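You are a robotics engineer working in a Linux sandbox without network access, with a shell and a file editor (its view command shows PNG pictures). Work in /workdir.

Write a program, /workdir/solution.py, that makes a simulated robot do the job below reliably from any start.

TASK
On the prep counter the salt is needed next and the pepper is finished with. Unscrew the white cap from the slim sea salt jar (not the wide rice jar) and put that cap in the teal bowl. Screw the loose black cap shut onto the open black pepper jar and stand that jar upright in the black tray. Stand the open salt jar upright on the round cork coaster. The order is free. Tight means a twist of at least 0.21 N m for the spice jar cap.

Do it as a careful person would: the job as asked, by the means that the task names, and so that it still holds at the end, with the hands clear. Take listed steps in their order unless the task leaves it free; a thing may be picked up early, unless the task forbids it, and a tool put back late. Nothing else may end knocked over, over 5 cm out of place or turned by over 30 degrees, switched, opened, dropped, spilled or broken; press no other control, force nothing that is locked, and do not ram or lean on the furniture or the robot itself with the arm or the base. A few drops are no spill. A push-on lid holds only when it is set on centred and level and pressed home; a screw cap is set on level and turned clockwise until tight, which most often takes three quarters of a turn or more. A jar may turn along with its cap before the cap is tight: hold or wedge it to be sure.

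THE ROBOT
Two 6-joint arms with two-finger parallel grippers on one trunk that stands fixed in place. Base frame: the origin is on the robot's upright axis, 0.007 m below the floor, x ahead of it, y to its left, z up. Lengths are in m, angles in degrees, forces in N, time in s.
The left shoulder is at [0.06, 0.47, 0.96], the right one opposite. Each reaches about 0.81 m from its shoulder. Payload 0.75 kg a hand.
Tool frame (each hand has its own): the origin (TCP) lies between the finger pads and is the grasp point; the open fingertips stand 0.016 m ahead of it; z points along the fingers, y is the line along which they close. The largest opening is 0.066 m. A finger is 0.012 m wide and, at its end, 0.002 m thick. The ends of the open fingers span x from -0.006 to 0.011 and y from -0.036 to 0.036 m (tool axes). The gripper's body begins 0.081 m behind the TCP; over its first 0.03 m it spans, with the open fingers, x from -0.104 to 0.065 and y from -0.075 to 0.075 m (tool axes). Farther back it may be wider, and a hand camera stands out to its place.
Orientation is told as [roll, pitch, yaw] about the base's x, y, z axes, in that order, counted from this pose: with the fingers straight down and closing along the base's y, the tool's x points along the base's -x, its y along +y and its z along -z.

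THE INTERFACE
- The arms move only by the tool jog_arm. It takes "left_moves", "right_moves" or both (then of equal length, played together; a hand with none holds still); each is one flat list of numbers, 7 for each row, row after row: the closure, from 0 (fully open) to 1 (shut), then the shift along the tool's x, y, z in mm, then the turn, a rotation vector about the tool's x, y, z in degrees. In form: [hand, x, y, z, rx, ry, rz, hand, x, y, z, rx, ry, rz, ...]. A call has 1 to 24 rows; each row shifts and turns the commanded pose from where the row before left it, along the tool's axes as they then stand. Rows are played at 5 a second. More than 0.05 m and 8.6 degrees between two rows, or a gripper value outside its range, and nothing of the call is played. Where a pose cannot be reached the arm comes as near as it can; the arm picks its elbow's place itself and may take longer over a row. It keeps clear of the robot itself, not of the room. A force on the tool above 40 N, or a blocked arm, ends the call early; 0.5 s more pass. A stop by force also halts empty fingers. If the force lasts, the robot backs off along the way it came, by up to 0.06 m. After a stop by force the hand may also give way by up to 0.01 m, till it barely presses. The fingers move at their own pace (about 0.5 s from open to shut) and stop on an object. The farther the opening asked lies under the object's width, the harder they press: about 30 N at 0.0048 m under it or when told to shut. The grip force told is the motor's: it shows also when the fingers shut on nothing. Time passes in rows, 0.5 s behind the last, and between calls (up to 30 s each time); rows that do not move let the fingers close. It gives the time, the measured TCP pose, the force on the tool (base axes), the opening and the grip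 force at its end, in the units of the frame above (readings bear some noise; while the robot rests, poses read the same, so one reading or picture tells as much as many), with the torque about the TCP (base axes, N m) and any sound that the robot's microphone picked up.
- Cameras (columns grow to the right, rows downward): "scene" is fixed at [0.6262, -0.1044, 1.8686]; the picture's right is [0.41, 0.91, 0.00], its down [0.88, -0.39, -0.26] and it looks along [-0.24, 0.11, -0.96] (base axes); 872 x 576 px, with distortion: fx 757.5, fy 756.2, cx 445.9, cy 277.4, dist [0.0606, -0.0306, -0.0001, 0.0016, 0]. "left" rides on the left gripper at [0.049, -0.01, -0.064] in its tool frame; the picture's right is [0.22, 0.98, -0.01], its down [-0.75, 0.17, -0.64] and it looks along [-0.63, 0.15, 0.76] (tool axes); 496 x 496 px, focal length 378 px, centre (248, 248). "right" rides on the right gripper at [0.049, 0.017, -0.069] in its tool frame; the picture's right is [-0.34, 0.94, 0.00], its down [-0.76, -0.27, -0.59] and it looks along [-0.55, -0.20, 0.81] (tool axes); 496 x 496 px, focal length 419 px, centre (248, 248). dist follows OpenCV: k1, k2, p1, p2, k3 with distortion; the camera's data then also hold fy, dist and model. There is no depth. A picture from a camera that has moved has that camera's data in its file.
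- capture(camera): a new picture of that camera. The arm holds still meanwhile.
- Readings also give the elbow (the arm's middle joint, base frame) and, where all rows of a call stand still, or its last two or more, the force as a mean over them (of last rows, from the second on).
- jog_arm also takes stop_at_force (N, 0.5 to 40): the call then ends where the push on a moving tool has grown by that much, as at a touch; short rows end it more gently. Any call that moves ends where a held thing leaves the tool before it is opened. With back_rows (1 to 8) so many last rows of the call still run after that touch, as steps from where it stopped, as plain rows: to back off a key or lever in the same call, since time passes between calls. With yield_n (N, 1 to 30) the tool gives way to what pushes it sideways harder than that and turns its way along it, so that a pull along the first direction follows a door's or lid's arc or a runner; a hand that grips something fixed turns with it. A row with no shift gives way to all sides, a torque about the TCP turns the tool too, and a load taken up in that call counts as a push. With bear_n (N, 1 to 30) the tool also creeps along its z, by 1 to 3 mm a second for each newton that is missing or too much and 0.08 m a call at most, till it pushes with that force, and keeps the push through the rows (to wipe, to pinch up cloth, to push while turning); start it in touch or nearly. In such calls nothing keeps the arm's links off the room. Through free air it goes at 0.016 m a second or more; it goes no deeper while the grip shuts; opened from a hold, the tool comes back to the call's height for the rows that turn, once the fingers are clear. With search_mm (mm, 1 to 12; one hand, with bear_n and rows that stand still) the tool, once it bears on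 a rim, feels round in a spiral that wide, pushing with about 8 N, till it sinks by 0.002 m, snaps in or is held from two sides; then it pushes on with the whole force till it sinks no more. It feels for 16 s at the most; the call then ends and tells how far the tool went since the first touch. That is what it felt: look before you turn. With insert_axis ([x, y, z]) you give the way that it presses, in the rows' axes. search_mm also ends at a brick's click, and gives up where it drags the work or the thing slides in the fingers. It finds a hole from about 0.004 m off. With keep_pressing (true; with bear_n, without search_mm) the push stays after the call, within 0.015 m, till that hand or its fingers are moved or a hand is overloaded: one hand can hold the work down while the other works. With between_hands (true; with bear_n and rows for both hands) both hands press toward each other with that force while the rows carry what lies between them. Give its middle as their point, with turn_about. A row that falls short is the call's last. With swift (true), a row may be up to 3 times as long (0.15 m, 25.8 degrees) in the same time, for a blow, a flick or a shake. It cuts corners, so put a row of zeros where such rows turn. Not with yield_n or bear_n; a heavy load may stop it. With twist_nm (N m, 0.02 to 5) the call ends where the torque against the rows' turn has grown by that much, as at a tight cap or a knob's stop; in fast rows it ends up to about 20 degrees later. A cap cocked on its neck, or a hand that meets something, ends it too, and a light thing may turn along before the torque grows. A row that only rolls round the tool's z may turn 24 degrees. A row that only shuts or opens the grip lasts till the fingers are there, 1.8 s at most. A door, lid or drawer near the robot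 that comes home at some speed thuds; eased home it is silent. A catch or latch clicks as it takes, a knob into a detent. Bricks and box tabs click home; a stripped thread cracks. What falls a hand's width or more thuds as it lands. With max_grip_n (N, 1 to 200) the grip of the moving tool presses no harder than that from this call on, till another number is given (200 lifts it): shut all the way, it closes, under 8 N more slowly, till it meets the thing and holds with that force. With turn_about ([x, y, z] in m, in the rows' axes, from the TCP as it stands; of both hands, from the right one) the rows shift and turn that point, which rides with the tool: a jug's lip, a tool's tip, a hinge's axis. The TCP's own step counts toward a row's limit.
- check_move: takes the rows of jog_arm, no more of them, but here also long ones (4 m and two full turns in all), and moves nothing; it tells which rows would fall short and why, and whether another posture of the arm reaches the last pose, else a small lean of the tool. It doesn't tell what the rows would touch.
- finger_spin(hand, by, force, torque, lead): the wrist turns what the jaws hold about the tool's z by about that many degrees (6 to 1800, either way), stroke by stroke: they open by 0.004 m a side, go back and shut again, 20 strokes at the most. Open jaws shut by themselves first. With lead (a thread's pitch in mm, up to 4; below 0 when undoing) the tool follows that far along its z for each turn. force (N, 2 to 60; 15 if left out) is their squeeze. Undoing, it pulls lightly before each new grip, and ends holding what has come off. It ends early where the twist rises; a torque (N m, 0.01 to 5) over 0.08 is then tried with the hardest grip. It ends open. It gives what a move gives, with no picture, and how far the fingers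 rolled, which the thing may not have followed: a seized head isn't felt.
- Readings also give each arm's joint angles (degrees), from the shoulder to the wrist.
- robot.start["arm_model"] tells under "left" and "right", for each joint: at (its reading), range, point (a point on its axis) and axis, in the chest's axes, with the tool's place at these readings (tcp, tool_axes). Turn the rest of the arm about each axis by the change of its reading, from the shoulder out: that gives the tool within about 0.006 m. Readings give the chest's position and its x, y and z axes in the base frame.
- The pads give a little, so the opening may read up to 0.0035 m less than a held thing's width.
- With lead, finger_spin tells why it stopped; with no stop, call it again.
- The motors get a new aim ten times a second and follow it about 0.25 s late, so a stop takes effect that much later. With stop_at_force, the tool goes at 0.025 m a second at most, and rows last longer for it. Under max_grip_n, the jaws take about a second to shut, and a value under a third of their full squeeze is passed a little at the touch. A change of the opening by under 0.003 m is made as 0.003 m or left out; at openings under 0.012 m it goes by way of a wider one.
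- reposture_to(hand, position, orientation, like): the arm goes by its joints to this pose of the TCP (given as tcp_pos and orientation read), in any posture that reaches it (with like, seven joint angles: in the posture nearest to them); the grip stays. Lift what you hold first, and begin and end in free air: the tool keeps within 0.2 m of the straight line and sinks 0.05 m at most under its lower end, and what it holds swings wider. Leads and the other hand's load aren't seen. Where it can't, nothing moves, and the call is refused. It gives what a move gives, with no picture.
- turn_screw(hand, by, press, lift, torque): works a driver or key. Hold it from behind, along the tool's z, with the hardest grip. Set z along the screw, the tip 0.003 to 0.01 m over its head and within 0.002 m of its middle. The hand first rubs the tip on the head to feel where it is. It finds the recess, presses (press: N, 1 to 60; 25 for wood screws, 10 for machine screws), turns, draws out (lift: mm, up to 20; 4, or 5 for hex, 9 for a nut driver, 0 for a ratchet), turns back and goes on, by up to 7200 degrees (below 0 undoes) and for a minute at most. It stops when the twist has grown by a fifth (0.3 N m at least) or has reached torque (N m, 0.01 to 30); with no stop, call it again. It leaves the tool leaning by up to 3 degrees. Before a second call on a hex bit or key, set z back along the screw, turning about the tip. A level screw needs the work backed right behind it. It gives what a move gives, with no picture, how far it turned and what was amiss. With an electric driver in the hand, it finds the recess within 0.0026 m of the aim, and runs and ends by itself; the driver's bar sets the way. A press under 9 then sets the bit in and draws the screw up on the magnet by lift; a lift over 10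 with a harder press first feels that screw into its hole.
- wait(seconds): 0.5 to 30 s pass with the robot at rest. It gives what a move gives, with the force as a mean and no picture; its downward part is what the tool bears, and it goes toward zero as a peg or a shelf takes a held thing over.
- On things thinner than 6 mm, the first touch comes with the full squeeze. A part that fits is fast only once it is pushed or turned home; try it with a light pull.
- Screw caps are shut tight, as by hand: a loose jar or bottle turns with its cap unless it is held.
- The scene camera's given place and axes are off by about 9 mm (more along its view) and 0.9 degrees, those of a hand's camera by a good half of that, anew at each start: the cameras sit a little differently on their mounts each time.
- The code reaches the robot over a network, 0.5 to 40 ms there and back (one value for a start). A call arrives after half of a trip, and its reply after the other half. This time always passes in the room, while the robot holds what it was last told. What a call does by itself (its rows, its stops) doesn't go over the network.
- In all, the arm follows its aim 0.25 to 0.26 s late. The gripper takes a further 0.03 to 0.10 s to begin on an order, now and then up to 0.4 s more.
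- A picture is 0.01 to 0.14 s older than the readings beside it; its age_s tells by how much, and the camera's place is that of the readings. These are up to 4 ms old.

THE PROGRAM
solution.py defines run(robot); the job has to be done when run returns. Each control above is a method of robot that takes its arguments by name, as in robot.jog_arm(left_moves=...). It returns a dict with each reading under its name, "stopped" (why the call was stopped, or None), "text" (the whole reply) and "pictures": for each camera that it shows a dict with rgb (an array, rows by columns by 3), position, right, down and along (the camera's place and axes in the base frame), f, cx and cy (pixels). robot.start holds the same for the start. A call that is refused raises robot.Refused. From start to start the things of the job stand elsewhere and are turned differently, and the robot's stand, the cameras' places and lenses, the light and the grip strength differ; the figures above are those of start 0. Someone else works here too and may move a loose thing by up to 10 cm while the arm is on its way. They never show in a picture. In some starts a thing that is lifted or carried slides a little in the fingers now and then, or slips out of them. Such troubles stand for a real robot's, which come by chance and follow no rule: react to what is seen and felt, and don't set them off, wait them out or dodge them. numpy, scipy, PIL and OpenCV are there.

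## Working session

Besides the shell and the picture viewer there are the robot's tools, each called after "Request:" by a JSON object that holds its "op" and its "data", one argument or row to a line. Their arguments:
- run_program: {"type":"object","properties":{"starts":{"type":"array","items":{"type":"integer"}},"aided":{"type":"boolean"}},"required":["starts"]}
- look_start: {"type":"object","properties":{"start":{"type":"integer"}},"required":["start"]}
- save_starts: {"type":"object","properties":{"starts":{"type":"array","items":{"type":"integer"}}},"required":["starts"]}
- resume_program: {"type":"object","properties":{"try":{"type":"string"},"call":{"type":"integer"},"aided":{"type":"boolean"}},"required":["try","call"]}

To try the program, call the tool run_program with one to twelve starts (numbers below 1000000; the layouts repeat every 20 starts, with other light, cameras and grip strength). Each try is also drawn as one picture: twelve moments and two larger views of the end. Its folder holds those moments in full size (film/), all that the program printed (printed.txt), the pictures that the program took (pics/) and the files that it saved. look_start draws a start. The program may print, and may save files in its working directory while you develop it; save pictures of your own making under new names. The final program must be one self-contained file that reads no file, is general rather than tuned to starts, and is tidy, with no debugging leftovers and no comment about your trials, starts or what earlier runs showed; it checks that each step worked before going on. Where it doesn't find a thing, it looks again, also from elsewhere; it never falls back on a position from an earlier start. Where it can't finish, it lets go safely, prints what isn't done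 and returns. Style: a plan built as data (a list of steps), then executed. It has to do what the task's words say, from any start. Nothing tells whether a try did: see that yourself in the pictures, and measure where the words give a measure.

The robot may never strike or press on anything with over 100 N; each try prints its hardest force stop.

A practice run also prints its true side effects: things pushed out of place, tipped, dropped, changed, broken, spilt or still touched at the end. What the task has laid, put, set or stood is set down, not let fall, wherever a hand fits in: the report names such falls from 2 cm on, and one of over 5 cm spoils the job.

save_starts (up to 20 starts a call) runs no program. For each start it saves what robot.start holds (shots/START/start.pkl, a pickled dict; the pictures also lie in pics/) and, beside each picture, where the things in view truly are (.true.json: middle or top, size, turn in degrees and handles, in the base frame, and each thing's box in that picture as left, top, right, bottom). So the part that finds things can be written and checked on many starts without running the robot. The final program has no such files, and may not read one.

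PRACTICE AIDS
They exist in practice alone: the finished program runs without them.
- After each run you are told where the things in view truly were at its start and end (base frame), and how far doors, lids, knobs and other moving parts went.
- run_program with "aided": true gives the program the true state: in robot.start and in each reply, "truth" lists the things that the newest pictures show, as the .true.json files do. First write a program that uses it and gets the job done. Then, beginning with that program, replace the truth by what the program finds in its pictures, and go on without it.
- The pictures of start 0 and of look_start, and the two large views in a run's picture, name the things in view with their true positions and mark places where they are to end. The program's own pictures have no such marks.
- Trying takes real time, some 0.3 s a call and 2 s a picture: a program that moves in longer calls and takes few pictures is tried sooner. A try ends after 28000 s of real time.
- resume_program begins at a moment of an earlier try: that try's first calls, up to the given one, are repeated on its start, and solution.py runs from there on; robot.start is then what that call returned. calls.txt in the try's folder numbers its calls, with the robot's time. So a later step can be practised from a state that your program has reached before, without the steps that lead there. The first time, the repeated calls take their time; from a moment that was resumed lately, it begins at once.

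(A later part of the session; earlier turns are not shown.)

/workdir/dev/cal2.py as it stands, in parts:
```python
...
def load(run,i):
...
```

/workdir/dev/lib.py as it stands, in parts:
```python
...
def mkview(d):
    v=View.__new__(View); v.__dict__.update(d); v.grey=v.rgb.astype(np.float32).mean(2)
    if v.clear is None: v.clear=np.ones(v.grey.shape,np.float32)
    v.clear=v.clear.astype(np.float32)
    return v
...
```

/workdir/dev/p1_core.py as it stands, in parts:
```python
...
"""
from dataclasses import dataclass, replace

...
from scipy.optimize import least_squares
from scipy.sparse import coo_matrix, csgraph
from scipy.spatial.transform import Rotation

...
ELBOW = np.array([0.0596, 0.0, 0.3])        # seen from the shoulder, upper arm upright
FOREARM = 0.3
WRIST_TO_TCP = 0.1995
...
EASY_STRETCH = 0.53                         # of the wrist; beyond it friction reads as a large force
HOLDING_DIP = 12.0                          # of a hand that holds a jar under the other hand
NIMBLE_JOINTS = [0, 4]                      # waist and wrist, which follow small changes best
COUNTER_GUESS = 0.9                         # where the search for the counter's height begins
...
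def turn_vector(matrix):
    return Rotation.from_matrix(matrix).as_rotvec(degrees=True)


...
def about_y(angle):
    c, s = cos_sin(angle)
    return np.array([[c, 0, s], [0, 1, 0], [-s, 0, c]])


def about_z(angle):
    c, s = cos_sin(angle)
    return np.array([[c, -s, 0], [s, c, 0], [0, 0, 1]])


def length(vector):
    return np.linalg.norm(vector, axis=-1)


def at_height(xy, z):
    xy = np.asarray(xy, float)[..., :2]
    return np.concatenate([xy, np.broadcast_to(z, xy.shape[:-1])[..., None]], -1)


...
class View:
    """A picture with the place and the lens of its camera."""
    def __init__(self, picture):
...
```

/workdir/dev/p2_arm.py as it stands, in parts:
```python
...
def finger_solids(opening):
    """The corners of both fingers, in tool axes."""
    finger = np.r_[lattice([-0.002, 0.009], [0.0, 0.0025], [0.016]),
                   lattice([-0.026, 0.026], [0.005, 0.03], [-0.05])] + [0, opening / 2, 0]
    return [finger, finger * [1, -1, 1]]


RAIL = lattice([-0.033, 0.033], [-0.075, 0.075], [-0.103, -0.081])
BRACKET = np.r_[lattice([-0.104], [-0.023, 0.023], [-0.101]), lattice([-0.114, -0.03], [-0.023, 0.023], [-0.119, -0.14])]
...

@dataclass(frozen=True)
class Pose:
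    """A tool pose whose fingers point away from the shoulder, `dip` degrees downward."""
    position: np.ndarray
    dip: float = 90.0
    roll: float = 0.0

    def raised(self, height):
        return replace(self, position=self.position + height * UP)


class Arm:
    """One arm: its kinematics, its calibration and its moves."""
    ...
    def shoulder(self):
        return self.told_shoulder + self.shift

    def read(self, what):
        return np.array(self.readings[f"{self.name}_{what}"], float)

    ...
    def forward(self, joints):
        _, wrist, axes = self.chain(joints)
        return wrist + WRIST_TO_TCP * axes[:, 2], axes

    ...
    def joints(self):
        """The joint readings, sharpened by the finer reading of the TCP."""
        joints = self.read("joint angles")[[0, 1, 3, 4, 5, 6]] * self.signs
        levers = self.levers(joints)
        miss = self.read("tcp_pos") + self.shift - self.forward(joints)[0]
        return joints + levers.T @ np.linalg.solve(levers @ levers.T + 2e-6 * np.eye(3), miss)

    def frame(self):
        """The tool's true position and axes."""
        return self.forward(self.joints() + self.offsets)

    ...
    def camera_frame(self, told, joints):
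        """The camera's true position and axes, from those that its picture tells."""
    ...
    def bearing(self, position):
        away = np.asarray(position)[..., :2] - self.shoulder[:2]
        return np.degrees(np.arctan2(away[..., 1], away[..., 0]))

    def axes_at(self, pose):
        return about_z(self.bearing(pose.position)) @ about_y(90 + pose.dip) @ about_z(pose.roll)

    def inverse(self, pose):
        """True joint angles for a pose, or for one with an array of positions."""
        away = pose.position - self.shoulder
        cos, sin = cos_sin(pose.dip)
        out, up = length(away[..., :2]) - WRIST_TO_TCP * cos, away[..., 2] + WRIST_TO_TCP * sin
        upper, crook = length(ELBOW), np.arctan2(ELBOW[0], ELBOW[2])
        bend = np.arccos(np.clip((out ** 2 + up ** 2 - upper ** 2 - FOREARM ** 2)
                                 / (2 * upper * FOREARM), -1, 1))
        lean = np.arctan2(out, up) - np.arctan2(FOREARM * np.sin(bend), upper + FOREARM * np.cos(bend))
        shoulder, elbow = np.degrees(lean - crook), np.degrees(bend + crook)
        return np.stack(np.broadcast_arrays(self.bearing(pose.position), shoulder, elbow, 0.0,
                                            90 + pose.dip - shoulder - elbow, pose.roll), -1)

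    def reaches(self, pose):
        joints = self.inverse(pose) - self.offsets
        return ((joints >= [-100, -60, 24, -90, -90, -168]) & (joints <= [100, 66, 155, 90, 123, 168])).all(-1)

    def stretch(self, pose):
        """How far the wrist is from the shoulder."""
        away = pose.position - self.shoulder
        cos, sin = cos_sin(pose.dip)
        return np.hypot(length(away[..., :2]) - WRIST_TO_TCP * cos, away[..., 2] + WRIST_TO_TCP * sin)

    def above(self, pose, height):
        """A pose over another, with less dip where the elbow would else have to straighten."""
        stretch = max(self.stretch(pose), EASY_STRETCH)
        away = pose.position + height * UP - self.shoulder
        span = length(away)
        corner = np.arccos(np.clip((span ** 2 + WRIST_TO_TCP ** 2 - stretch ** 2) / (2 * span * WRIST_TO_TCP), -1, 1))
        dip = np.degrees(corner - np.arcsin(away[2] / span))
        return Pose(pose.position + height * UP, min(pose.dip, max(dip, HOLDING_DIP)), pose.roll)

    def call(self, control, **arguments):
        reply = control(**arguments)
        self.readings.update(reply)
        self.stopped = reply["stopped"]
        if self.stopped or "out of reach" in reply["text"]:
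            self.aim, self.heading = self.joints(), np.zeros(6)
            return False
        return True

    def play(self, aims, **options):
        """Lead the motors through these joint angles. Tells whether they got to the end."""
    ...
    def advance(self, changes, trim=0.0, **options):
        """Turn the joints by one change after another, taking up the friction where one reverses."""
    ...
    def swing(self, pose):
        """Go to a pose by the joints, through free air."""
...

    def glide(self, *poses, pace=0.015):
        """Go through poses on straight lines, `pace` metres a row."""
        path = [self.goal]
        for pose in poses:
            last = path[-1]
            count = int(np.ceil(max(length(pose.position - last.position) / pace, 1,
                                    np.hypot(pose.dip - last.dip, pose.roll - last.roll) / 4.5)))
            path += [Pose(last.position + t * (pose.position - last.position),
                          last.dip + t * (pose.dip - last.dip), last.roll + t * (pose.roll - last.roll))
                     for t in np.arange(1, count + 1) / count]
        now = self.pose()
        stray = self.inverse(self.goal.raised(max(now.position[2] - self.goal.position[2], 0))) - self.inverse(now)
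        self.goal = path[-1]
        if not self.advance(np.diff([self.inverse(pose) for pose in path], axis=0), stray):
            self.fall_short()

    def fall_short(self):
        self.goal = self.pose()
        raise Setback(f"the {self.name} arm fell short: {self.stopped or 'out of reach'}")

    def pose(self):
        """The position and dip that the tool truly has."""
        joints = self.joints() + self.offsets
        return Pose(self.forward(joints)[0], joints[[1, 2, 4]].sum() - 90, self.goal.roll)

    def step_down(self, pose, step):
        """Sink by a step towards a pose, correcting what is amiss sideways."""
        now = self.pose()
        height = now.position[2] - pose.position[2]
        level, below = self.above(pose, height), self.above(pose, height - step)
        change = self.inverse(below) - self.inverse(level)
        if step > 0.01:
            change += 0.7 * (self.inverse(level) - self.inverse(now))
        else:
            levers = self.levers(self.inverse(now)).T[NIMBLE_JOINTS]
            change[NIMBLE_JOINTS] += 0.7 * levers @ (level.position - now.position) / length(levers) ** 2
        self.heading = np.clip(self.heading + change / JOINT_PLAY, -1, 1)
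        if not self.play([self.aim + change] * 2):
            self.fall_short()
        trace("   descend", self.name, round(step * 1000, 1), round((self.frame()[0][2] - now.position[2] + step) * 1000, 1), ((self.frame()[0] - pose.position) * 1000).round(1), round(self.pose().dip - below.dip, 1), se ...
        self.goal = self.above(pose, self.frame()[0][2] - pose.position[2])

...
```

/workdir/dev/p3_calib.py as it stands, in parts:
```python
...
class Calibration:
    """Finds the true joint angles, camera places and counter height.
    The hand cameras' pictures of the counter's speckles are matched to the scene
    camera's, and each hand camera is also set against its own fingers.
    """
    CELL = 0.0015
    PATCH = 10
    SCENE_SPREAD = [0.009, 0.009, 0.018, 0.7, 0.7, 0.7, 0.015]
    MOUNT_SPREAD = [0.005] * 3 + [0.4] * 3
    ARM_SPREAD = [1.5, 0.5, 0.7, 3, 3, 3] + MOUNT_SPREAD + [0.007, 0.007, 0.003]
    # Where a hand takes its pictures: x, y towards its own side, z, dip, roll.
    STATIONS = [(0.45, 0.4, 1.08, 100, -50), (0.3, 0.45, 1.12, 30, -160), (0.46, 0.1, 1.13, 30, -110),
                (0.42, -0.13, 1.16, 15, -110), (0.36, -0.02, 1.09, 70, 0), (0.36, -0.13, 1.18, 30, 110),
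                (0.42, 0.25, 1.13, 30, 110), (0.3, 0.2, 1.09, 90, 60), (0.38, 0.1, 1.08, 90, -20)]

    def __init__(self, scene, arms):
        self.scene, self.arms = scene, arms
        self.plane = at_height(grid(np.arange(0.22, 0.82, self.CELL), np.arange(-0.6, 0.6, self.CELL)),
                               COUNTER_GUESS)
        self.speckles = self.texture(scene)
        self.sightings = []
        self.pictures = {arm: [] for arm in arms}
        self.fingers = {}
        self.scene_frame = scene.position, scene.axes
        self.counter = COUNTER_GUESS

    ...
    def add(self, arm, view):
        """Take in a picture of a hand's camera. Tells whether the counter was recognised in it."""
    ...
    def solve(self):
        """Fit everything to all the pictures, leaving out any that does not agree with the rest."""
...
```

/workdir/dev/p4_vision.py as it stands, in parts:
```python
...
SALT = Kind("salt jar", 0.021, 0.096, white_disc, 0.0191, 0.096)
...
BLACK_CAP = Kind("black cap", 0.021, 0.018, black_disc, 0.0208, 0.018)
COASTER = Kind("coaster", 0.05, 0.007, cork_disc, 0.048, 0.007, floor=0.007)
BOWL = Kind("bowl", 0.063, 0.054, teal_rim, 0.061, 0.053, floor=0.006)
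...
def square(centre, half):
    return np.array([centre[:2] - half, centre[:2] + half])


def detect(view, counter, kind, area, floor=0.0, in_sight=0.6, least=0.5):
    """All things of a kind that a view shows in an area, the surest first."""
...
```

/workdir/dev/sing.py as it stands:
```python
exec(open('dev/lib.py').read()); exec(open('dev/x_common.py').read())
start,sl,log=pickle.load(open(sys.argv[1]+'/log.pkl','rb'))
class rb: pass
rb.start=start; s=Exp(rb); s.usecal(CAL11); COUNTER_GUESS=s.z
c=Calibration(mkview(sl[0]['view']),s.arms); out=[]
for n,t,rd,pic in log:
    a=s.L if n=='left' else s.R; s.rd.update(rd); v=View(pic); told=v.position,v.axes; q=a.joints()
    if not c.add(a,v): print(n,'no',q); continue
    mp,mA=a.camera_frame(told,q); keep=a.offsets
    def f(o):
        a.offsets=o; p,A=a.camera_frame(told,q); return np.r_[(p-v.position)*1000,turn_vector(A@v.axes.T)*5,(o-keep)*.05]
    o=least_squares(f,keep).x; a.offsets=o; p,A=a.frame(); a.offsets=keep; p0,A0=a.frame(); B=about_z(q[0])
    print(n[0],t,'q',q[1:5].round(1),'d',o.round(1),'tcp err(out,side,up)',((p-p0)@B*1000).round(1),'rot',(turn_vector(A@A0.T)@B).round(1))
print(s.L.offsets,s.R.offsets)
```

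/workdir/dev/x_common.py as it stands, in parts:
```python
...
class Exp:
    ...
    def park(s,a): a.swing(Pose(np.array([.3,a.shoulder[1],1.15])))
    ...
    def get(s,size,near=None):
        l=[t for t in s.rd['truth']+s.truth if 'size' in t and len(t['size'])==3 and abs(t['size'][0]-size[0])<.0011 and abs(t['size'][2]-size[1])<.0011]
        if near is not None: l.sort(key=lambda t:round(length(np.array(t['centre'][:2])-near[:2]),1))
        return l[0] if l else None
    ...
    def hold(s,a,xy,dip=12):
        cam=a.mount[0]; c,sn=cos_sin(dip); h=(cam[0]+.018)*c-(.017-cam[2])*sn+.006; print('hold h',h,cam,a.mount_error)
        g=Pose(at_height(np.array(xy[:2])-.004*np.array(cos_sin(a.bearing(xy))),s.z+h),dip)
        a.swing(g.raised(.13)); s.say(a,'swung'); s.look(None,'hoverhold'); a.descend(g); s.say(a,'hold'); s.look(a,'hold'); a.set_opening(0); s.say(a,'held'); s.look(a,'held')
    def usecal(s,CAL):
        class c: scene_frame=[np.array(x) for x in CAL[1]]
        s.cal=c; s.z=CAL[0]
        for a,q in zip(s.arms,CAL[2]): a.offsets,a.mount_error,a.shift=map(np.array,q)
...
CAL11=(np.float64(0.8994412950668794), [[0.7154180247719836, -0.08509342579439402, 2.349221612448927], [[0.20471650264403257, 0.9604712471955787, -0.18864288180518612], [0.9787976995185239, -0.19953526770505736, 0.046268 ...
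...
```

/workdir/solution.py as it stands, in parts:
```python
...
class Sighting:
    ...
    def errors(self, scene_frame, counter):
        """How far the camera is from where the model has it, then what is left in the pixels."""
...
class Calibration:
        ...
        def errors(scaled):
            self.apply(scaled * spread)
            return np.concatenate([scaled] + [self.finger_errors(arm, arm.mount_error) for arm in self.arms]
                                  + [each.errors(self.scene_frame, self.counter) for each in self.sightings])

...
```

```bash
cd /workdir && python3 dev/sing.py runs/023_start11
```

```text
l wrist q [ 30.1  81.8   2.3 -25.9] d [ 1.4 -0.3 -0.1 -3.8  4.3 -1.7] tcp err(out,side,up) [-0.1  1.  -0.2] rot [0.1 0.1 0.3]
l wrist q [ 30.   81.5   2.5 -22.9] d [ 1.5 -0.3 -0.  -3.9  4.3 -1.7] tcp err(out,side,up) [-0.3  1.4 -0.5] rot [0.  0.1 0.4]
l wrist q [ 29.3  80.7   3.  -19.8] d [ 1.5 -0.3 -0.  -4.3  4.3 -1.3] tcp err(out,side,up) [-0.2  1.7 -0.6] rot [0.  0.1 0.4]
l wrist q [ 28.9  79.6   2.3 -16.3] d [ 1.5 -0.3 -0.  -5.2  4.3 -0.4] tcp err(out,side,up) [-0.3  2.2 -0.5] rot [0.1 0.1 0.5]
l wrist q [ 28.6  78.9   1.9 -13.2] d [ 1.4 -0.3 -0.1 -7.1  4.2  1.5] tcp err(out,side,up) [ 0.1  2.1 -0.7] rot [0.1 0.1 0.6]
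l wrist q [ 28.5  77.9   3.6 -10.2] d [  1.1  -0.4   0.1 -11.4   4.1   5.8] tcp err(out,side,up) [-0.5 -1.2 -0.5] rot [0.1 0.1 0.5]
l wrist q [28.4 76.7  2.2 -6.9] d [  0.2  -0.7   0.6 -25.5   3.7  19.9] tcp err(out,side,up) [ -1.8 -10.8  -0.1] rot [ 0.2  0.  -0.1]
l wrist q [28.3 75.3  4.5 -3.4] d [ -0.7  -0.9   0.4  48.    5.4 -53.6] tcp err(out,side,up) [ -2.4 -20.5   1.2] rot [ 0.4  0.3 -0.7]
l wrist q [28.  73.9  4.5 -0.1] d [  0.2  -0.4   0.1  22.3   4.6 -28.2] tcp err(out,side,up) [-0.4 -8.6 -1.1] rot [0.2 0.1 0.6]
l wrist q [28.6 72.1  2.4  3.9] d [-0.7 -0.9  0.8  3.6  3.9 -9.5] tcp err(out,side,up) [ -2.6 -22.3   0.5] rot [-0.  -0.1 -1.2]
l wrist q [28.7 70.2  0.2  6.9] d [ 0.2 -0.7  0.4 -2.9  3.9 -2.7] tcp err(out,side,up) [ -1.1 -14.3   0.8] rot [ 0.  -0.2 -1.2]
l wrist q [29.4 66.4  3.3 14.3] d [ 1.4 -0.3 -0.1 -4.2  4.1 -1.3] tcp err(out,side,up) [ 0.3 -1.6  0.3] rot [-0.1 -0.2 -0.5]
l wrist q [31.6 58.8  2.7 25.9] d [ 1.4 -0.3 -0.2 -3.2  4.2 -2.3] tcp err(out,side,up) [ 0.4 -0.8  0.2] rot [-0.  -0.1 -0.2]
l wrist q [37.8 42.8  2.8 45.7] d [ 1.5 -0.2 -0.3 -3.   4.3 -2.5] tcp err(out,side,up) [0.4 0.3 0.2] rot [ 0.  -0.  -0.1]
l wrist q [29.  73.9 -0.8 -2.5] d [ -0.8  -0.9   0.7  36.6   4.7 -42.1] tcp err(out,side,up) [ -2.8 -21.8   0.7] rot [ 0.4  0.2 -0.9]
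l wrist q [28.4 77.6  0.9 -9.6] d [  1.1  -0.3  -0.  -13.2   4.2   7.6] tcp err(out,side,up) [-0.2 -0.3 -0.4] rot [0.2 0.1 0.6]
l wrist q [ 28.4  79.6   3.1 -16.5] d [ 1.4 -0.3 -0.1 -5.5  4.3 -0. ] tcp err(out,side,up) [-0.1  1.7 -0.2] rot [0.1 0.1 0.5]
r wrist q [ 31.9  78.9   0.7 -18.8] d [ 0.9 -0.2 -0.7  0.5 -1.7 -0.9] tcp err(out,side,up) [-0.3  0.9  0. ] rot [ 0.1 -0.   0. ]
r wrist q [ 31.9  78.5  -0.7 -14.7] d [ 0.9 -0.2 -0.7  0.7 -1.7 -1.1] tcp err(out,side,up) [-0.3  0.4  0.2] rot [ 0.1 -0.  -0.1]
r wrist q [ 31.2  78.   -1.6 -12.8] d [ 0.9 -0.2 -0.7  0.7 -1.6 -1.2] tcp err(out,side,up) [-0.1  0.1  0.3] rot [ 0.  -0.  -0.1]
r wrist q [30.8 76.9 -0.7 -9.1] d [ 0.8 -0.3 -0.6  0.9 -1.7 -1.3] tcp err(out,side,up) [-0.4 -0.3  0.1] rot [ 0.1 -0.  -0.1]
r wrist q [30.5 75.6  0.4 -5.3] d [ 0.8 -0.3 -0.6  1.6 -1.7 -2.1] tcp err(out,side,up) [-0.4 -0.9  0.2] rot [ 0.  -0.  -0.2]
r wrist q [30.4 74.9  0.4 -3. ] d [ 0.7 -0.2 -0.7  2.4 -1.7 -2.9] tcp err(out,side,up) [-0.1 -1.9  0.2] rot [ 0.  -0.  -0.3]
r wrist q [30.4 73.4  1.8  1. ] d [  0.6  -0.3  -0.5 -14.9  -1.9  14.4] tcp err(out,side,up) [-0.4 -1.6  0.1] rot [ 0.1 -0.1  0. ]
r wrist q [30.3 72.3 -0.3  3.7] d [  0.8  -0.2  -0.7  12.   -1.6 -12.4] tcp err(out,side,up) [-0.2  1.   0.5] rot [ 0.2 -0.   0.4]
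r wrist q [30.3 70.3  0.7  8.3] d [ 0.8 -0.2 -0.6  2.7 -1.8 -3.2] tcp err(out,side,up) [-0.1  1.1 -0. ] rot [ 0.2 -0.1  0.2]
r wrist q [30.4 68.8 -0.5 10.8] d [ 0.8 -0.2 -0.6  2.  -1.8 -2.4] tcp err(out,side,up) [-0.3  0.8  0. ] rot [ 0.2 -0.1  0.2]
r wrist q [30.4 66.6 -0.7 15.2] d [ 0.8 -0.2 -0.6  1.1 -1.8 -1.5] tcp err(out,side,up) [-0.1  0.8 -0. ] rot [ 0.2 -0.1  0.2]
r wrist q [31.6 61.7 -0.1 23.7] d [ 0.8 -0.2 -0.6  0.8 -1.8 -1.3] tcp err(out,side,up) [-0.1  0.4  0.1] rot [ 0.2 -0.1  0.1]
r wrist q [33.8 54.8  0.3 33.8] d [ 0.8 -0.2 -0.6  0.6 -1.8 -1. ] tcp err(out,side,up) [-0.1  0.3 -0.1] rot [ 0.2 -0.1  0.1]
r wrist q [42.2 34.3 -0.2 56.1] d [ 0.8 -0.5 -0.   0.5 -2.1 -0.8] tcp err(out,side,up) [-0.4 -0.  -0.1] rot [ 0.2 -0.1  0. ]
r wrist q [31.6 69.   1.9  6.1] d [ 0.8 -0.2 -0.6  4.5 -1.8 -4.9] tcp err(out,side,up) [-0.2  0.9  0.3] rot [ 0.2 -0.1  0.3]
r wrist q [31.5 74.1  1.3 -1.5] d [ 0.7 -0.2 -0.6 -8.3 -1.8  7.8] tcp err(out,side,up) [-0.3 -0.2  0.1] rot [ 0.2 -0.1  0.3]
r wrist q [31.5 76.6  1.5 -8.9] d [ 0.9 -0.2 -0.7  0.7 -1.7 -1.2] tcp err(out,side,up) [-0.1 -0.   0.2] rot [ 0.1 -0.  -0.1]
l elbow q [12.4 82.1  2.9 36.3] d [ 1.5 -0.3 -0.  -3.1  4.1 -2.4] tcp err(out,side,up) [ 0.1 -0.3 -0.4] rot [-0.  -0.  -0.2]
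l elbow q [19.9 71.   2.6 40.2] d [ 1.4 -0.4  0.1 -2.9  4.  -2.6] tcp err(out,side,up) [-0.1 -0.2 -0.6] rot [ 0.  -0.1 -0.1]
l elbow q [27.4 59.1  2.3 44.7] d [ 1.5 -0.4  0.2 -2.9  4.  -2.6] tcp err(out,side,up) [-0.2 -0.  -0.8] rot [ 0.  -0.  -0.1]
l elbow q [33.  49.7  2.8 48.7] d [ 1.5 -0.5  0.4 -2.9  3.9 -2.5] tcp err(out,side,up) [-0.3  0.2 -0.7] rot [ 0.1 -0.1 -0.1]
l elbow q [37.7 41.3  2.7 52.3] d [ 1.5 -0.7  0.8 -2.9  3.6 -2.5] tcp err(out,side,up) [-0.5  0.1 -1.1] rot [ 0.1 -0.1 -0.1]
l elbow q [41.5 34.7  2.8 54.9] d [ 1.5 -1.2  1.7 -2.9  3.2 -2.4] tcp err(out,side,up) [-1.4  0.3 -1.2] rot [ 0.1 -0.1 -0.2]
l elbow q [45.5 27.2  2.6 58.3] d [ 0.9 -2.5  4.3 -2.6  2.  -2.8] tcp err(out,side,up) [-3.2 -6.2 -1.1] rot [ 0.2 -0.  -0.5]
[ 1.44 -0.32 -0.11 -2.81  4.24 -2.76] [ 0.83 -0.18 -0.73  0.22 -1.65 -0.79]
```

```bash
cd /workdir; cat dev/cal2.py | head -30; cat > dev/sing2.py <<'E'
exec(open('dev/lib.py').read()); exec(open('dev/x_common.py').read())
start,sl,log=pickle.load(open('runs/023_start11/log.pkl','rb'))
class rb: pass
rb.start=start; s=Exp(rb); s.usecal(CAL11); COUNTER_GUESS=s.z
v0=mkview(sl[0]['view']); _,z,T=pickle.load(open('dev/scenes.pkl','rb'))[11]
A=[];B=[]
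for k,j in((SALT,0),(BLACK_CAP,6),(COASTER,5),(BOWL,2)):
    p=at_height(T[j]['centre'],z); A.append(detect(v0,s.z,k,square(p,.02))[0].foot); B.append(p)
A=np.array(A);B=np.array(B); g=least_squares(lambda g:(A@about_z(g[3]).T+g[:3]-B).ravel(),np.zeros(4)); print('gauge',g.x*[1000,1000,1000,1],g.fun*1000); g=g.x
c=Calibration(v0,s.arms); out=[]
for n,t,rd,pic in log:
    a=s.L if n=='left' else s.R; s.rd.update(rd); v=View(pic); told=v.position,v.axes; a.shift=np.zeros(3); q=a.joints()
    if not c.add(a,v): continue
    P,R=about_z(g[3])@v.position+g[:3],about_z(g[3])@v.axes; keep=a.offsets
    def f(o):
        a.offsets=o; p,A=a.camera_frame(told,q); return np.r_[(p-P)*1000,turn_vector(A@R.T)*5,(o-keep)*.01]
    o=least_squares(f,keep).x; a.offsets=keep; out.append((n,q,o)); print(n[0],q[[2,4]].round(1),o.round(1))
pickle.dump(out,open('dev/sing.pkl','wb'))
E
python3 dev/sing2.py
```

```text
exec(open('dev/lib.py').read())
import os,copy
class Fake:
    def __init__(s,start): s.start=start
def load(run,i):
    D=pickle.load(open(f'runs/{run}_start{i}/log.pkl','rb'))
    rb=Fake(D['start']); rd=dict(rb.start); arms=[Arm(rb,n,rd) for n in('right','left')]
    sc=D['scene'][0]; sc=sc['pictures']['scene'] if 'pictures' in sc else sc
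    c=Calibration(View(sc),arms); c.poses=[]; bad=[]
    for k,e in enumerate(D['log']):
        a=arms[e['h']=='left']; rd.update(e['r'])
        if e.get('pic') is None: continue
        if c.add(a,View(e['pic'])): c.poses.append(e.get('pose'))
        else: bad.append((k//21,k%21))
    c.T=json.load(open(f'shots/{i}/pics/000_scene.true.json'))['things']; c.z=c.T[0]['foot_top_z'][0]; c.bad=bad
    c.guess=np.concatenate([np.zeros(7)]+[np.r_[np.zeros(6),c.find_fingers(a)] for a in arms])
    return c
def grav(a,j):
    e,w,R=a.chain(j); t=w+.09*R[:,2]-.02*R[:,0]; d=at_height(cos_sin(j[0]),0); s=a.shoulder
    m=lambda p,o:(p-o)@d
    return np.array([0,(.8*m((e+s)/2,s)+.7*m((e+w)/2,s)+.8*m(t,s))/.7,(.7*m((e+w)/2,e)+.8*m(t,e))/.35,np.cross(t-w,-UP)@(w-e)/.3/.09,m(t,w)/.09,-R[2,1]])
def fit(c,opts,idx=None,show=True):
    S=[c.sightings[k] for k in (idx if idx is not None else range(len(c.sightings)))]
    ex={'f':[.01],'k':[.03],'c':[4,4],'sag':[1,1,1,.5],'len':[.003]*4,'gain':[.01]*6,'base':[.003]*3+[.3]*2,'sign':[.5]*3,'twist':[1],'skew':[.5]*2,'tilt':[.5]*2,'slens':[.01,.01,.02,.01,.01],'poly':[.01]*18,'lin':[],'harm':[.5]*12}
    sp=np.array(c.SCENE_SPREAD+c.ARM_SPREAD*2+sum([ex[o] for o in opts],[])*2)
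    def err(x,S):
        v=x*sp; c.apply(v[:31]); E=v[31:].reshape(2,-1); out=[]
        for a,view,told,j,rays,px in S:
            e=E[c.arms.index(a)]; P={}; k=0
            for o in opts: P[o]=e[k:k+len(ex[o])]; k+=len(ex[o])
gauge [ 5.71  3.72 -1.44 -0.73] [-0.38 -0.9   0.    0.17  0.43  0.    0.24  0.74  0.   -0.04 -0.27  0.  ]
l [ 81.8 -25.9] [ 2.5  0.7 -1.6  1.3  4.8 -6.5]
l [ 81.5 -22.9] [ 2.6  0.7 -1.5  1.9  4.7 -7.2]
l [ 80.7 -19.8] [ 2.6  0.7 -1.5  2.7  4.7 -7.9]
l [ 79.6 -16.3] [ 2.6  0.7 -1.5  3.8  4.7 -9. ]
l [ 78.9 -13.2] [  2.5   0.8  -1.7   4.8   4.7 -10. ]
l [ 77.9 -10.2] [  2.2   0.7  -1.5   6.2   4.6 -11.4]
l [76.7 -6.9] [  1.2   0.3  -0.9   7.2   4.5 -12.4]
l [75.3 -3.4] [ 0.3 -0.  -0.5  3.2  4.3 -8.4]
l [73.9 -0.1] [ 1.2  0.6 -1.2  0.4  4.5 -5.8]
l [72.1  3.9] [ 0.4  0.1 -0.6 -8.7  4.3  3.3]
l [70.2  6.9] [  1.3   0.4  -1.1 -11.4   4.6   6.2]
l [66.4 14.3] [ 2.5  0.9 -1.8 -9.2  4.7  4.1]
l [58.8 25.9] [ 2.4  1.  -2.2 -6.2  4.9  1.1]
l [42.8 45.7] [ 2.4  1.6 -3.3 -4.6  5.5 -0.4]
l [73.9 -2.5] [ 0.2 -0.  -0.5 -4.2  4.4 -0.9]
l [77.6 -9.6] [  2.2   0.7  -1.5   6.4   4.8 -11.5]
l [ 79.6 -16.5] [ 2.5  0.7 -1.6  3.4  4.7 -8.6]
r [ 78.9 -18.8] [ 1.  -1.2  1.6  2.5 -2.9 -2.8]
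r [ 78.5 -14.7] [ 1.  -1.3  1.6  3.3 -2.9 -3.6]
r [ 78.  -12.8] [ 0.9 -1.3  1.5  3.7 -2.8 -4. ]
r [76.9 -9.1] [ 0.9 -1.4  1.7  4.6 -2.9 -4.9]
r [75.6 -5.3] [ 0.9 -1.4  1.7  6.7 -3.  -7.1]
r [74.9 -3. ] [ 0.8 -1.3  1.6  9.4 -2.9 -9.7]
r [73.4  1. ] [ 0.6 -1.4  1.8  3.8 -3.  -4.1]
r [72.3  3.7] [  0.8  -1.4   1.8 -12.8  -2.9  12.5]
r [70.3  8.3] [ 0.9 -1.4  1.9 -4.5 -3.1  4.3]
r [68.8 10.8] [ 0.9 -1.5  2.  -3.3 -3.1  3. ]
r [66.6 15.2] [ 0.9 -1.6  2.  -2.3 -3.1  2.1]
r [61.7 23.7] [ 0.8 -1.7  2.2 -1.1 -3.2  0.8]
r [54.8 33.8] [ 0.8 -1.9  2.7 -0.6 -3.4  0.4]
r [34.3 56.1] [ 0.8 -3.3  5.5 -0.2 -4.8  0.1]
r [69.   6.1] [ 0.8 -1.5  1.9 -6.4 -3.1  6.2]
r [74.1 -1.5] [ 0.7 -1.4  1.8  2.4 -3.  -2.7]
r [76.6 -8.9] [ 0.9 -1.3  1.6  4.2 -3.  -4.6]
l [82.1 36.3] [ 2.6  1.5 -2.4 -5.1  4.7  0.3]
l [71.  40.2] [ 2.4  1.6 -2.7 -4.6  4.9 -0.2]
l [59.1 44.7] [ 2.3  1.9 -3.4 -4.3  5.3 -0.6]
l [49.7 48.7] [ 2.3  2.2 -4.1 -4.2  5.7 -0.7]
l [41.3 52.3] [ 2.2  2.7 -5.  -4.1  6.1 -0.8]
l [34.7 54.9] [ 2.2  3.1 -6.  -4.1  6.6 -0.9]
l [27.2 58.3] [ 1.6  3.3 -6.6 -3.7  7.1 -1.3]
```

```bash
cd /workdir && cat > dev/gauge.py <<'E'
exec(open('dev/lib.py').read())
from multiprocessing import Pool
SC=pickle.load(open('dev/scenes.pkl','rb'))
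def one(a):
    run,i=a; D=pickle.load(open(f'runs/{run}_start{i}/log.pkl','rb'))
    class rb: start=D['start']
    rd=dict(rb.start); arms=[Arm(rb,n,rd) for n in('right','left')]; q0=[a.joints() for a in arms]
    sc=D['scene'][0] if isinstance(D['scene'],list) else D['scene']; sc=sc['pictures']['scene'] if 'pictures' in sc else sc
    c=Calibration(View(sc),arms)
    for e in D['log']:
        a=arms[e['h']=='left']; rd.update(e['r'])
        if e.get('pic') is not None: c.add(a,View(e['pic']))
    n=len(c.sightings); allS=list(c.sightings); c.solve(); v=View(sc); v.position,v.axes=c.scene_frame; _,z,T=SC[i]; A=[];B=[]
    for k,j in((SALT,0),(BLACK_CAP,6),(COASTER,5),(BOWL,2)):
        p=at_height(T[j]['centre'],z); d=detect(v,c.counter,k,square(p,.02))
        if d: A.append(d[0].foot); B.append(p)
    A=np.array(A);B=np.array(B); g=least_squares(lambda g:(A@about_z(g[3]).T+g[:3]-B).ravel(),np.zeros(4)).x; G=lambda p:about_z(g[3])@p+g[:3]
    s=f'{i} n {n} dropped {[(x.arm.name[0],x.joints[[2,3,4]].round()) for x in allS if x not in c.sightings]} gauge {g*[1000,1000,1000,1]}'
    for a,q in zip(arms,q0):
        s+=f'\n   {a.name} off {(a.offsets+[g[3],0,0,0,0,0]).round(1)} c {((G(a.shoulder)-a.told_shoulder)*1000).round(1)} start err {((G(a.forward(q+a.offsets)[0])-rb.start[a.name+"_tcp_pos"])*1000).round(1)} u3 range {np.ptp([x.joints[3] for x in c.sightings if x.arm is a]):.0f}'
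    return s
print('\n'.join(Pool(2).map(one,[('009',6),('009',11),('009',16),('004',0),('004',2),('004',8)])))
E
time python3 dev/gauge.py; grep -h CAL runs/005_start2/printed.txt | head -1 | cut -c1-100
```

```text
6 n 39 dropped [] gauge [-5.62 -0.73  0.71  0.25]
   right off [ 1.2 -0.   0.1 -3.8 -1.  -1.2] c [-3.4  1.8  0.4] start err [2.2 1.4 0.7] u3 range 2
   left off [ 0.3  0.1  0.1 -1.  -2.  -3.9] c [-7.8  0.8  1.1] start err [-4.7 -5.9 -0. ] u3 range 1
11 n 41 dropped [('l', array([21.,  0., 61.]))] gauge [ 5.7   3.78 -1.49 -0.73]
   right off [ 0.1 -0.1 -0.8  0.2 -1.7 -0.8] c [-8.9 -2.  -2.2] start err [-6.9  4.6  2.7] u3 range 2
   left off [ 0.7 -0.3 -0.1 -2.8  4.2 -2.8] c [16.2  3.5 -1.2] start err [  9.  -11.5   1.8] u3 range 2
16 n 42 dropped [] gauge [ 1.22 -1.3   0.59 -0.05]
   right off [ 0.1  0.2 -0.4 -0.4  1.  -0.2] c [0.5 0.1 0.3] start err [-0.4 -2.   1.3] u3 range 2
   left off [-0.3 -0.5  0.4  0.4 -1.3 -0.4] c [-1.3  0.7  1.1] start err [0.9 0.4 1.7] u3 range 2
0 n 58 dropped [] gauge [-4.86  2.51  4.13 -0.11]
   right off [ 0.7 -0.2  0.3 -2.5 -1.7  2. ] c [-6.6  2.6  2.3] start err [-1.7  5.5  2.4] u3 range 2
   left off [ 1.   0.2  0.6 -3.4 -1.   1. ] c [-2.1  4.6  5.9] start err [-3.6 -0.5  1.8] u3 range 1
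2 n 61 dropped [] gauge [-1.87 -3.88  1.85 -0.04]
   right off [-1.6 -0.4  0.5  5.2 -0.1 -1.8] c [ 0.  -5.2  2. ] start err [-5.  -4.1  3.3] u3 range 1
   left off [-0.1  0.2 -0.  -0.7 -1.4  0.3] c [-4.6  2.8  2.6] start err [-4.1 -3.   1.4] u3 range 2
8 n 56 dropped [] gauge [ 1.56 -2.26  0.6   0.67]
   right off [ 0.3  0.  -0.4 -0.4  4.1  5.5] c [11.9 -1.8 -0.3] start err [  2.7 -11.6   2. ] u3 range 1
   left off [ 1.1 -0.1  0.1 -3.5 -2.4 -2. ] c [-6.7  4.1  1.1] start err [-4.6 -3.9  1.7] u3 range 2
real	1m6.808s
user	2m2.893s
sys	0m1.743s
```

```bash
cd /workdir && python3 - <<'E'
import re
p='dev/p2_arm.py'; s=open(p).read()
def sub(a,b,new):
    global s
    i=s.index(a); j=s.index(b,i); s=s[:i]+new+s[j:]
sub('    """A tool pose whose','    def raised','''    """A tool pose. The fingers point away from the shoulder, `skew` degrees to the left and `dip` downward."""
    position: np.ndarray
    dip: float = 90.0
    roll: float = 0.0
    skew: float = 0.0

    def towards(self, other, share):
        return Pose(*[own + share * (its - own) for own, its in zip(astuple(self), astuple(other))])

''')
sub('    def axes_at','    def call','''    def axes_at(self, pose):
        return about_z(self.bearing(pose.position) + pose.skew) @ about_y(90 + pose.dip) @ about_z(pose.roll)

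    def wrist_at(self, pose):
        return pose.position - WRIST_TO_TCP * self.axes_at(pose)[:, 2]

    def inverse(self, pose):
        """The true joint angles for a pose. The wrist is bent upward for nearly level fingers, else downward."""
        wrist = self.wrist_at(pose)
        waist, away = self.bearing(wrist), wrist - self.shoulder
        upper, crook = length(ELBOW), np.arctan2(ELBOW[0], ELBOW[2])
        bend = np.arccos(np.clip((away @ away - upper ** 2 - FOREARM ** 2) / (2 * upper * FOREARM), -1, 1))
        lean = (np.arctan2(length(away[:2]), away[2])
                - np.arctan2(FOREARM * np.sin(bend), upper + FOREARM * np.cos(bend)))
        hand = (about_z(waist) @ about_y(np.degrees(lean + bend))).T @ self.axes_at(pose)
        way = 1 if pose.dip > (HOLDING_DIP + LEAST_DIP) / 2 else -1
        return np.r_[waist, np.degrees([lean - crook, bend + crook,
                                        np.arctan2(way * hand[1, 2], way * hand[0, 2]),
                                        way * np.arccos(min(hand[2, 2], 1)),
                                        np.arctan2(way * hand[2, 1], -way * hand[2, 0])])]

    def stretch(self, pose):
        """How far the wrist is from the shoulder."""
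        return length(self.wrist_at(pose) - [self.shoulder, self.told_shoulder]).max()

    def reaches(self, pose):
        """Whether a pose leaves elbow and wrist bent, as they must be for the readings to hold."""
        joints = self.inverse(pose) - self.offsets
        return (self.stretch(pose) < FULL_STRETCH and abs(joints[4]) > 20
                and ((JOINT_RANGE[0] < joints) & (joints < JOINT_RANGE[1])).all())

    def above(self, pose, height):
        """A pose over another, with less dip where the elbow would else have to straighten."""
        stretch, pose = max(self.stretch(pose), EASY_STRETCH) + 1e-6, pose.raised(height)
        if pose.dip <= LEAST_DIP or self.stretch(pose) <= stretch:
            return pose
        dips = np.linspace(LEAST_DIP, pose.dip, 15)
        return replace(pose, dip=np.interp(stretch, [self.stretch(replace(pose, dip=dip)) for dip in dips], dips))

''')
sub('    def glide','    def fall_short','''    def glide(self, pose, pace=0.015):
        """Go to a pose on a straight line, `pace` metres a row."""
        start, self.goal = self.goal, pose
        angle = length(np.subtract(astuple(pose)[1:], astuple(start)[1:]))
        count = int(np.ceil(max(length(pose.position - start.position) / pace, angle / 4.5, 1)))
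        path = [self.inverse(start.towards(pose, share)) for share in np.linspace(0, 1, count + 1)]
        stray = self.stray(start.raised(max(self.frame()[0][2] - start.position[2], 0)))
        if not self.advance(np.diff(path, axis=0), stray):
            self.fall_short()

    def stray(self, pose):
        """By how much the joints miss a pose."""
        return self.inverse(pose) - self.joints() - self.offsets

''')
sub('    def pose(self)','        self.heading = np.clip(self.heading','''    def pose(self):
        """The goal, with the position and dip that the tool truly has."""
        position, axes = self.frame()
        ahead, _, up = axes[:, 2] @ about_z(self.bearing(position) + self.goal.skew)
        return replace(self.goal, position=position, dip=np.degrees(np.arctan2(-up, ahead)))

    def step_down(self, pose, step):
        """Sink by a step towards a pose, correcting what is amiss sideways."""
        now = self.pose()
        height = now.position[2] - pose.position[2]
        level, below = self.above(pose, height), self.above(pose, height - step)
        change = self.inverse(below) - self.inverse(level)
        if step > 0.01:
            change += 0.7 * self.stray(level)
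        else:
            levers = self.levers(self.inverse(now))[:, NIMBLE_JOINTS]
            change[NIMBLE_JOINTS] += 0.75 * least_turns(levers, level.position - now.position)
''')
s=s.replace('''        levers = self.levers(joints)
        miss = self.read("tcp_pos") + self.shift - self.forward(joints)[0]
        return joints + levers.T @ np.linalg.solve(levers @ levers.T + 2e-6 * np.eye(3), miss)
''','''        miss = self.read("tcp_pos") + self.shift - self.forward(joints)[0]
        return joints + least_turns(self.levers(joints), miss)
''')
s=s.replace('''@dataclass(frozen=True)
class Pose''','''def least_turns(levers, shift):
    """The smallest turns of joints with these levers that shift the TCP by about that much."""
    return levers.T @ np.linalg.solve(levers @ levers.T + 1.5e-6 * np.eye(3), shift)


@dataclass(frozen=True)
class Pose''')
open(p,'w').write(s)
p='dev/p1_core.py'; s=open(p).read()
s=s.replace('import dataclass, replace','import astuple, dataclass, replace').replace('from scipy.sparse import coo_matrix, csgraph\n','')
s=s.replace('HOLDING_DIP =','''FULL_STRETCH = 0.597
JOINT_RANGE = np.array([[-100, -60, 24, -150, -90, -168], [100, 66, 155, 150, 123, 168]])
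LEAST_DIP = 24.0                            # of a hand that reaches down for a thing
HOLDING_DIP =''')
open(p,'w').write(s)
p='dev/p3_calib.py'; s=open(p).read()
sub("    # Where a hand takes","    def __init__(self, scene, arms)",'''    # Where a hand takes its pictures: x, y towards its own side, z, dip, roll, skew.
    STATIONS = [(0.45, 0.4, 1.08, 100, -50, 0), (0.3, 0.45, 1.12, 30, -160, 0), (0.44, 0.1, 1.13, 30, -130, -20),
                (0.4, -0.11, 1.13, 12, -130, 20), (0.34, 0.02, 1.08, 65, 0, 0), (0.36, -0.1, 1.13, 26, 130, 20),
                (0.4, 0.0, 1.13, 12, 130, -25), (0.42, 0.25, 1.13, 35, 110, 0), (0.3, 0.2, 1.09, 90, 60, 0),
                (0.36, 0.12, 1.08, 90, -20, 0)]

''')
open(p,'w').write(s)
E
cat > dev/x14.py <<'E'
EXTRA=[(0.38,-0.13,1.11,12,-160,-20),(0.38,0.03,1.11,12,160,20),(0.5,0.05,1.13,35,150,-20),(0.42,0.2,1.12,45,-140,20),(0.385,0.165,1.05,90,107,0),(0.42,0.33,1.05,90,90,0)]
def run(robot):
    s=Exp(robot); log=[]
    try:
        for a in s.arms: s.park(a)
        scene=robot.capture(camera='scene')
        for a in s.arms:
            for x,y,z,dip,roll,skew in Calibration.STATIONS+EXTRA:
                a.swing(Pose(np.array([x,-a.side*y,z]),dip,a.side*roll,a.side*skew)); a.play([a.aim]); print(a.name,a.joints().round(),a.stray(a.goal).round(1),a.read('ft_force'))
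                log.append(dict(h=a.name,r={k:v for k,v in s.rd.items() if k not in('pictures','truth')},pic=robot.capture(camera=a.name)['pictures'][a.name]))
            s.park(a)
    finally:
        pickle.dump(dict(start=robot.start,scene=[scene],log=log),open('log.pkl','wb')); print(' '*3000)
E
cat dev/p[0-4]_*.py dev/x_common.py dev/x14.py > solution.py
cat > dev/t.py <<'E'
exec(open('solution.py').read())
class rb: start=pickle.load(open('shots/0/start.pkl','rb'))
print(rb.start['arm_model']['right']['range'])
s=Exp(rb); a=s.R
for x,y,z,dip,roll,skew in Calibration.STATIONS+EXTRA:
    p=Pose(np.array([x,-a.side*y,z]),dip,a.side*roll,a.side*skew); q=a.inverse(p); P,A=a.forward(q)
    print(q.round(),round(a.stretch(p),3),a.reaches(p),abs(P-p.position).max()<1e-6,abs(A-a.axes_at(p)).max()<1e-6,'low %.3f'%min((P+k@A.T)[:,2].min() for k in(RAIL,BRACKET,*finger_solids(.066))))
E
python3 dev/t.py
```

```text
[[-175.0, 175.0], [-104.0, 70.0], [0.0, 0.0], [2.0, 178.0], [-175.0, 175.0], [-105.0, 126.0], [-175.0, 175.0]]
[ 10.  15.  67.  -0. 108. -50.] 0.535 True True True low 1.059
[   5.  -59.  139.    0.   41. -160.] 0.269 True True True low 1.079
[ 53.   3.  92. -44.  37. -76.] 0.46 True True True low 1.097
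[  52.   28.   66. -107.  -28.  -27.] 0.537 True True True low 1.066
[58. 18. 66.  0. 71. -0.] 0.538 True True True low 1.062
[55. 25. 63. 42. 38. 82.] 0.545 True True True low 1.094
[ 66.  12.  92.  92. -36.  46.] 0.463 True True True low 1.066
[ 31. -19. 112.  -0.  31. 110.] 0.385 True True True low 1.093
[48.  1. 84.  0. 96. 60.] 0.489 True True True low 1.074
[ 49.  22.  56.  -0. 102. -20.] 0.561 True True True low 1.064
[ 70.  30.  67. 102. -28. 102.] 0.537 True True True low 1.022
[  43.    5.  105.  -80.  -30. -129.] 0.414 True True True low 1.022
[  51.   20.   65.  -31.   47. -172.] 0.539 False True True low 1.105
[  28.   -7.   98.   26.   51. -178.] 0.44 False True True low 1.091
[ 43.  17.  69.  -0.  94. 107.] 0.532 True True True low 1.034
[21.  5. 86. -0. 89. 90.] 0.483 True True True low 1.034
```

```bash
cd /workdir && sed -i 's/(0.38,-0.13,1.11,/(0.38,-0.13,1.135,/; s/(0.38,0.03,1.11,/(0.38,0.03,1.135,/; s/35,150,-20/35,130,-20/; s/45,-140,20/45,-120,20/; s/0.165,1.05/0.165,1.06/; s/0.33,1.05/0.33,1.06/' dev/x14.py && cat dev/p[0-4]_*.py dev/x_common.py dev/x14.py > solution.py && python3 - <<'E'
s=open('dev/gauge.py').read()
s=s.replace("n=len(c.sightings); allS=list(c.sightings); c.solve();","n=len(c.sightings); allS=list(c.sightings); c.sightings=[x for x in allS if run!='024' or c.pictures[x.arm].index(x.view)<10]; c.solve();")
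s=s.replace(''' dropped {[(x.arm.name[0],x.joints[[2,3,4]].round()) for x in allS if x not in c.sightings]}''',' used {len(c.sightings)}')
s=s.replace('''    for a,q in zip(arms,q0):
''','''    for a,q in zip(arms,q0):
        q=a.inverse(Pose(a.shoulder+[.4,0,.09]))
''').replace('''-rb.start[a.name+"_tcp_pos"]''','-a.forward(q)[0]+a.shift').replace(''' u3 range {np.ptp([x.joints[3] for x in c.sightings if x.arm is a]):.0f}\'''',"""'
        if run=='024':
            E=[]
            for x in allS:
                if x.arm is a:
                    w=x.errors(c.scene_frame,c.counter)[:6]*x.WOBBLE; cp=a.camera_frame(x.told,x.joints)[0]; t=a.forward(x.joints+a.offsets)[0]
                    E.append((c.pictures[a].index(x.view),1000*length(w[:3]+np.cross(np.radians(w[3:]),t-cp)),length(w[3:])))
            s+='\\n'+str(np.array(E).T.round(1))""")
s=s.replace("[('009',6),('009',11),('009',16),('004',0),('004',2),('004',8)]","[('024',11),('024',8),('009',6),('009',16),('004',0),('004',2)]")
open('dev/gauge.py','w').write(s)
E
```

```text
(no output)
```

Request:
{"op": "run_program", "data": {
  "starts": [11,8],
  "aided": true
}}

```text
start 11: the program ran to its end; ended at 118 s after 101 calls; force stops 0; side effects: none; picture: runs/024_start11/film.png
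truly, at the start (base frame, m): spice jar middle [0.522, 0.098, 0.944], turned 87.0 degrees; spice jar cap middle [0.522, 0.098, 0.986], turned 87.0 degrees; bowl middle [0.702, 0.124, 0.924], turned -111.0 degrees; spice jar middle [0.443, -0.223, 0.949], turned 151.0 degrees; takeout tray middle [0.382, 0.187, 0.913], turned 102.0 degrees; coaster middle [0.536, -0.111, 0.901], turned 29.0 degrees; spice jar cap middle [0.418, -0.079, 0.907], turned -120.0 degrees; orange half middle [0.604, 0.626, 0.927], turned -37.0 degrees; spice jar cap middle [0.652, 0.021, 0.995], turned -94.0 degrees; rice jar lid middle [0.675, -0.071, 1.003], turned -94.0 degrees; orange half middle [0.657, 0.687, 0.927], turned -37.0 degrees
truly, at the end (base frame, m): spice jar middle [0.522, 0.098, 0.944], turned 87.0 degrees; spice jar cap middle [0.522, 0.098, 0.986], turned 87.0 degrees; bowl middle [0.702, 0.124, 0.924], turned -111.0 degrees; spice jar middle [0.443, -0.223, 0.949], turned 151.0 degrees; takeout tray middle [0.382, 0.187, 0.913], turned 102.0 degrees; coaster middle [0.536, -0.111, 0.901], turned 29.0 degrees; kitchen timer minute button middle [0.586, -0.544, 0.919], slid to -0.0 (shut 0.0, open 0.003); kitchen timer second button middle [0.584, -0.571, 0.919], slid to -0.0 (shut 0.0, open 0.003); kitchen timer start button middle [0.582, -0.598, 0.919], slid to -0.0 (shut 0.0, open 0.003); kitchen timer middle [0.599, -0.572, 0.907], turned -94.0 degrees; orange half middle [0.604, 0.626, 0.927], turned -37.0 degrees; banana piece middle [0.632, -0.348, 0.911], turned -55.0 degrees; banana piece middle [0.62, -0.302, 0.911], turned -75.0 degrees; lime half middle [0.678, 0.564, 0.923], turned -37.0 degrees; berry tray middle [0.648, -0.319, 0.91], turned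 -75.0 degrees
truly, parts that move: kitchen timer minute button slides from 0 (shut) to 3 (open) mm: -0 at the start, -0 to -0 on the way, -0 at the end; kitchen timer second button slides from 0 (shut) to 3 (open) mm: -0 at the start, -0 to -0 on the way, -0 at the end; kitchen timer start button slides from 0 (shut) to 3 (open) mm: -0 at the start, -0 to -0 on the way, -0 at the end

start 8: the program ran to its end; ended at 116 s after 101 calls; force stops 0; side effects: none; picture: runs/024_start8/film.png
truly, at the start (base frame, m): spice jar middle [0.386, -0.041, 0.951], turned -81.0 degrees; spice jar cap middle [0.386, -0.041, 0.993], turned -81.0 degrees; bowl middle [0.626, 0.136, 0.931], turned -176.0 degrees; spice jar middle [0.499, -0.231, 0.956], turned -168.0 degrees; takeout tray middle [0.431, 0.132, 0.919], turned 70.0 degrees; coaster middle [0.522, -0.075, 0.908], turned 81.0 degrees; spice jar cap middle [0.36, -0.175, 0.913], turned -115.0 degrees; spice jar cap middle [0.601, 0.032, 1.002], turned -84.0 degrees; lentil jar lid middle [0.627, -0.172, 1.009], turned -64.0 degrees; spice jar middle [0.601, 0.032, 0.956], turned -84.0 degrees; lentil jar middle [0.627, -0.172, 0.959], turned -64.0 degrees; rice jar lid middle [0.648, -0.055, 1.009], turned -79.0 degrees; banana piece middle [0.642, -0.291, 0.918], turned -56.0 degrees; rice jar middle [0.648, -0.055, 0.959], turned -79.0 degrees; spice jar cap middle [0.681, 0.036, 1.002], turned -74.0 degrees; mango piece middle [0.68, -0.265, 0.918], turned -16.0 degrees
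truly, at the end (base frame, m): spice jar middle [0.386, -0.041, 0.951], turned -81.0 degrees; spice jar cap middle [0.386, -0.041, 0.993], turned -81.0 degrees; bowl middle [0.626, 0.136, 0.931], turned -176.0 degrees; spice jar middle [0.499, -0.231, 0.956], turned -168.0 degrees; takeout tray middle [0.431, 0.132, 0.919], turned 70.0 degrees; coaster middle [0.522, -0.075, 0.908], turned 81.0 degrees; lime half middle [0.537, 0.576, 0.929], turned -84.0 degrees; drinking glass middle [0.585, 0.443, 0.956], turned -84.0 degrees; orange half middle [0.532, 0.672, 0.933], turned -84.0 degrees; spice jar cap middle [0.36, -0.175, 0.913], turned -115.0 degrees; chopping board middle [0.581, 0.613, 0.91], turned -84.0 degrees; grapefruit half middle [0.623, 0.57, 0.936], turned -84.0 degrees; kitchen timer minute button middle [0.64, -0.535, 0.925], slid to -0.0 (shut 0.0, open 0.003); kitchen timer second button middle [0.643, -0.562, 0.925], slid to -0.0 (shut 0.0, open 0.003); kitchen timer start button middle [0.646, -0.589, 0.925], slid to -0.0 (shut 0.0, open 0.003); dough ball middle [0.644, 0.332, 0.926], turned -100.0 degrees
truly, parts that move: kitchen timer minute button slides from 0 (shut) to 3 (open) mm: -0 at the start, -0 to -0 on the way, -0 at the end; kitchen timer second button slides from 0 (shut) to 3 (open) mm: -0 at the start, -0 to -0 on the way, -0 at the end; kitchen timer start button slides from 0 (shut) to 3 (open) mm: -0 at the start, -0 to -0 on the way, -0 at the end
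```

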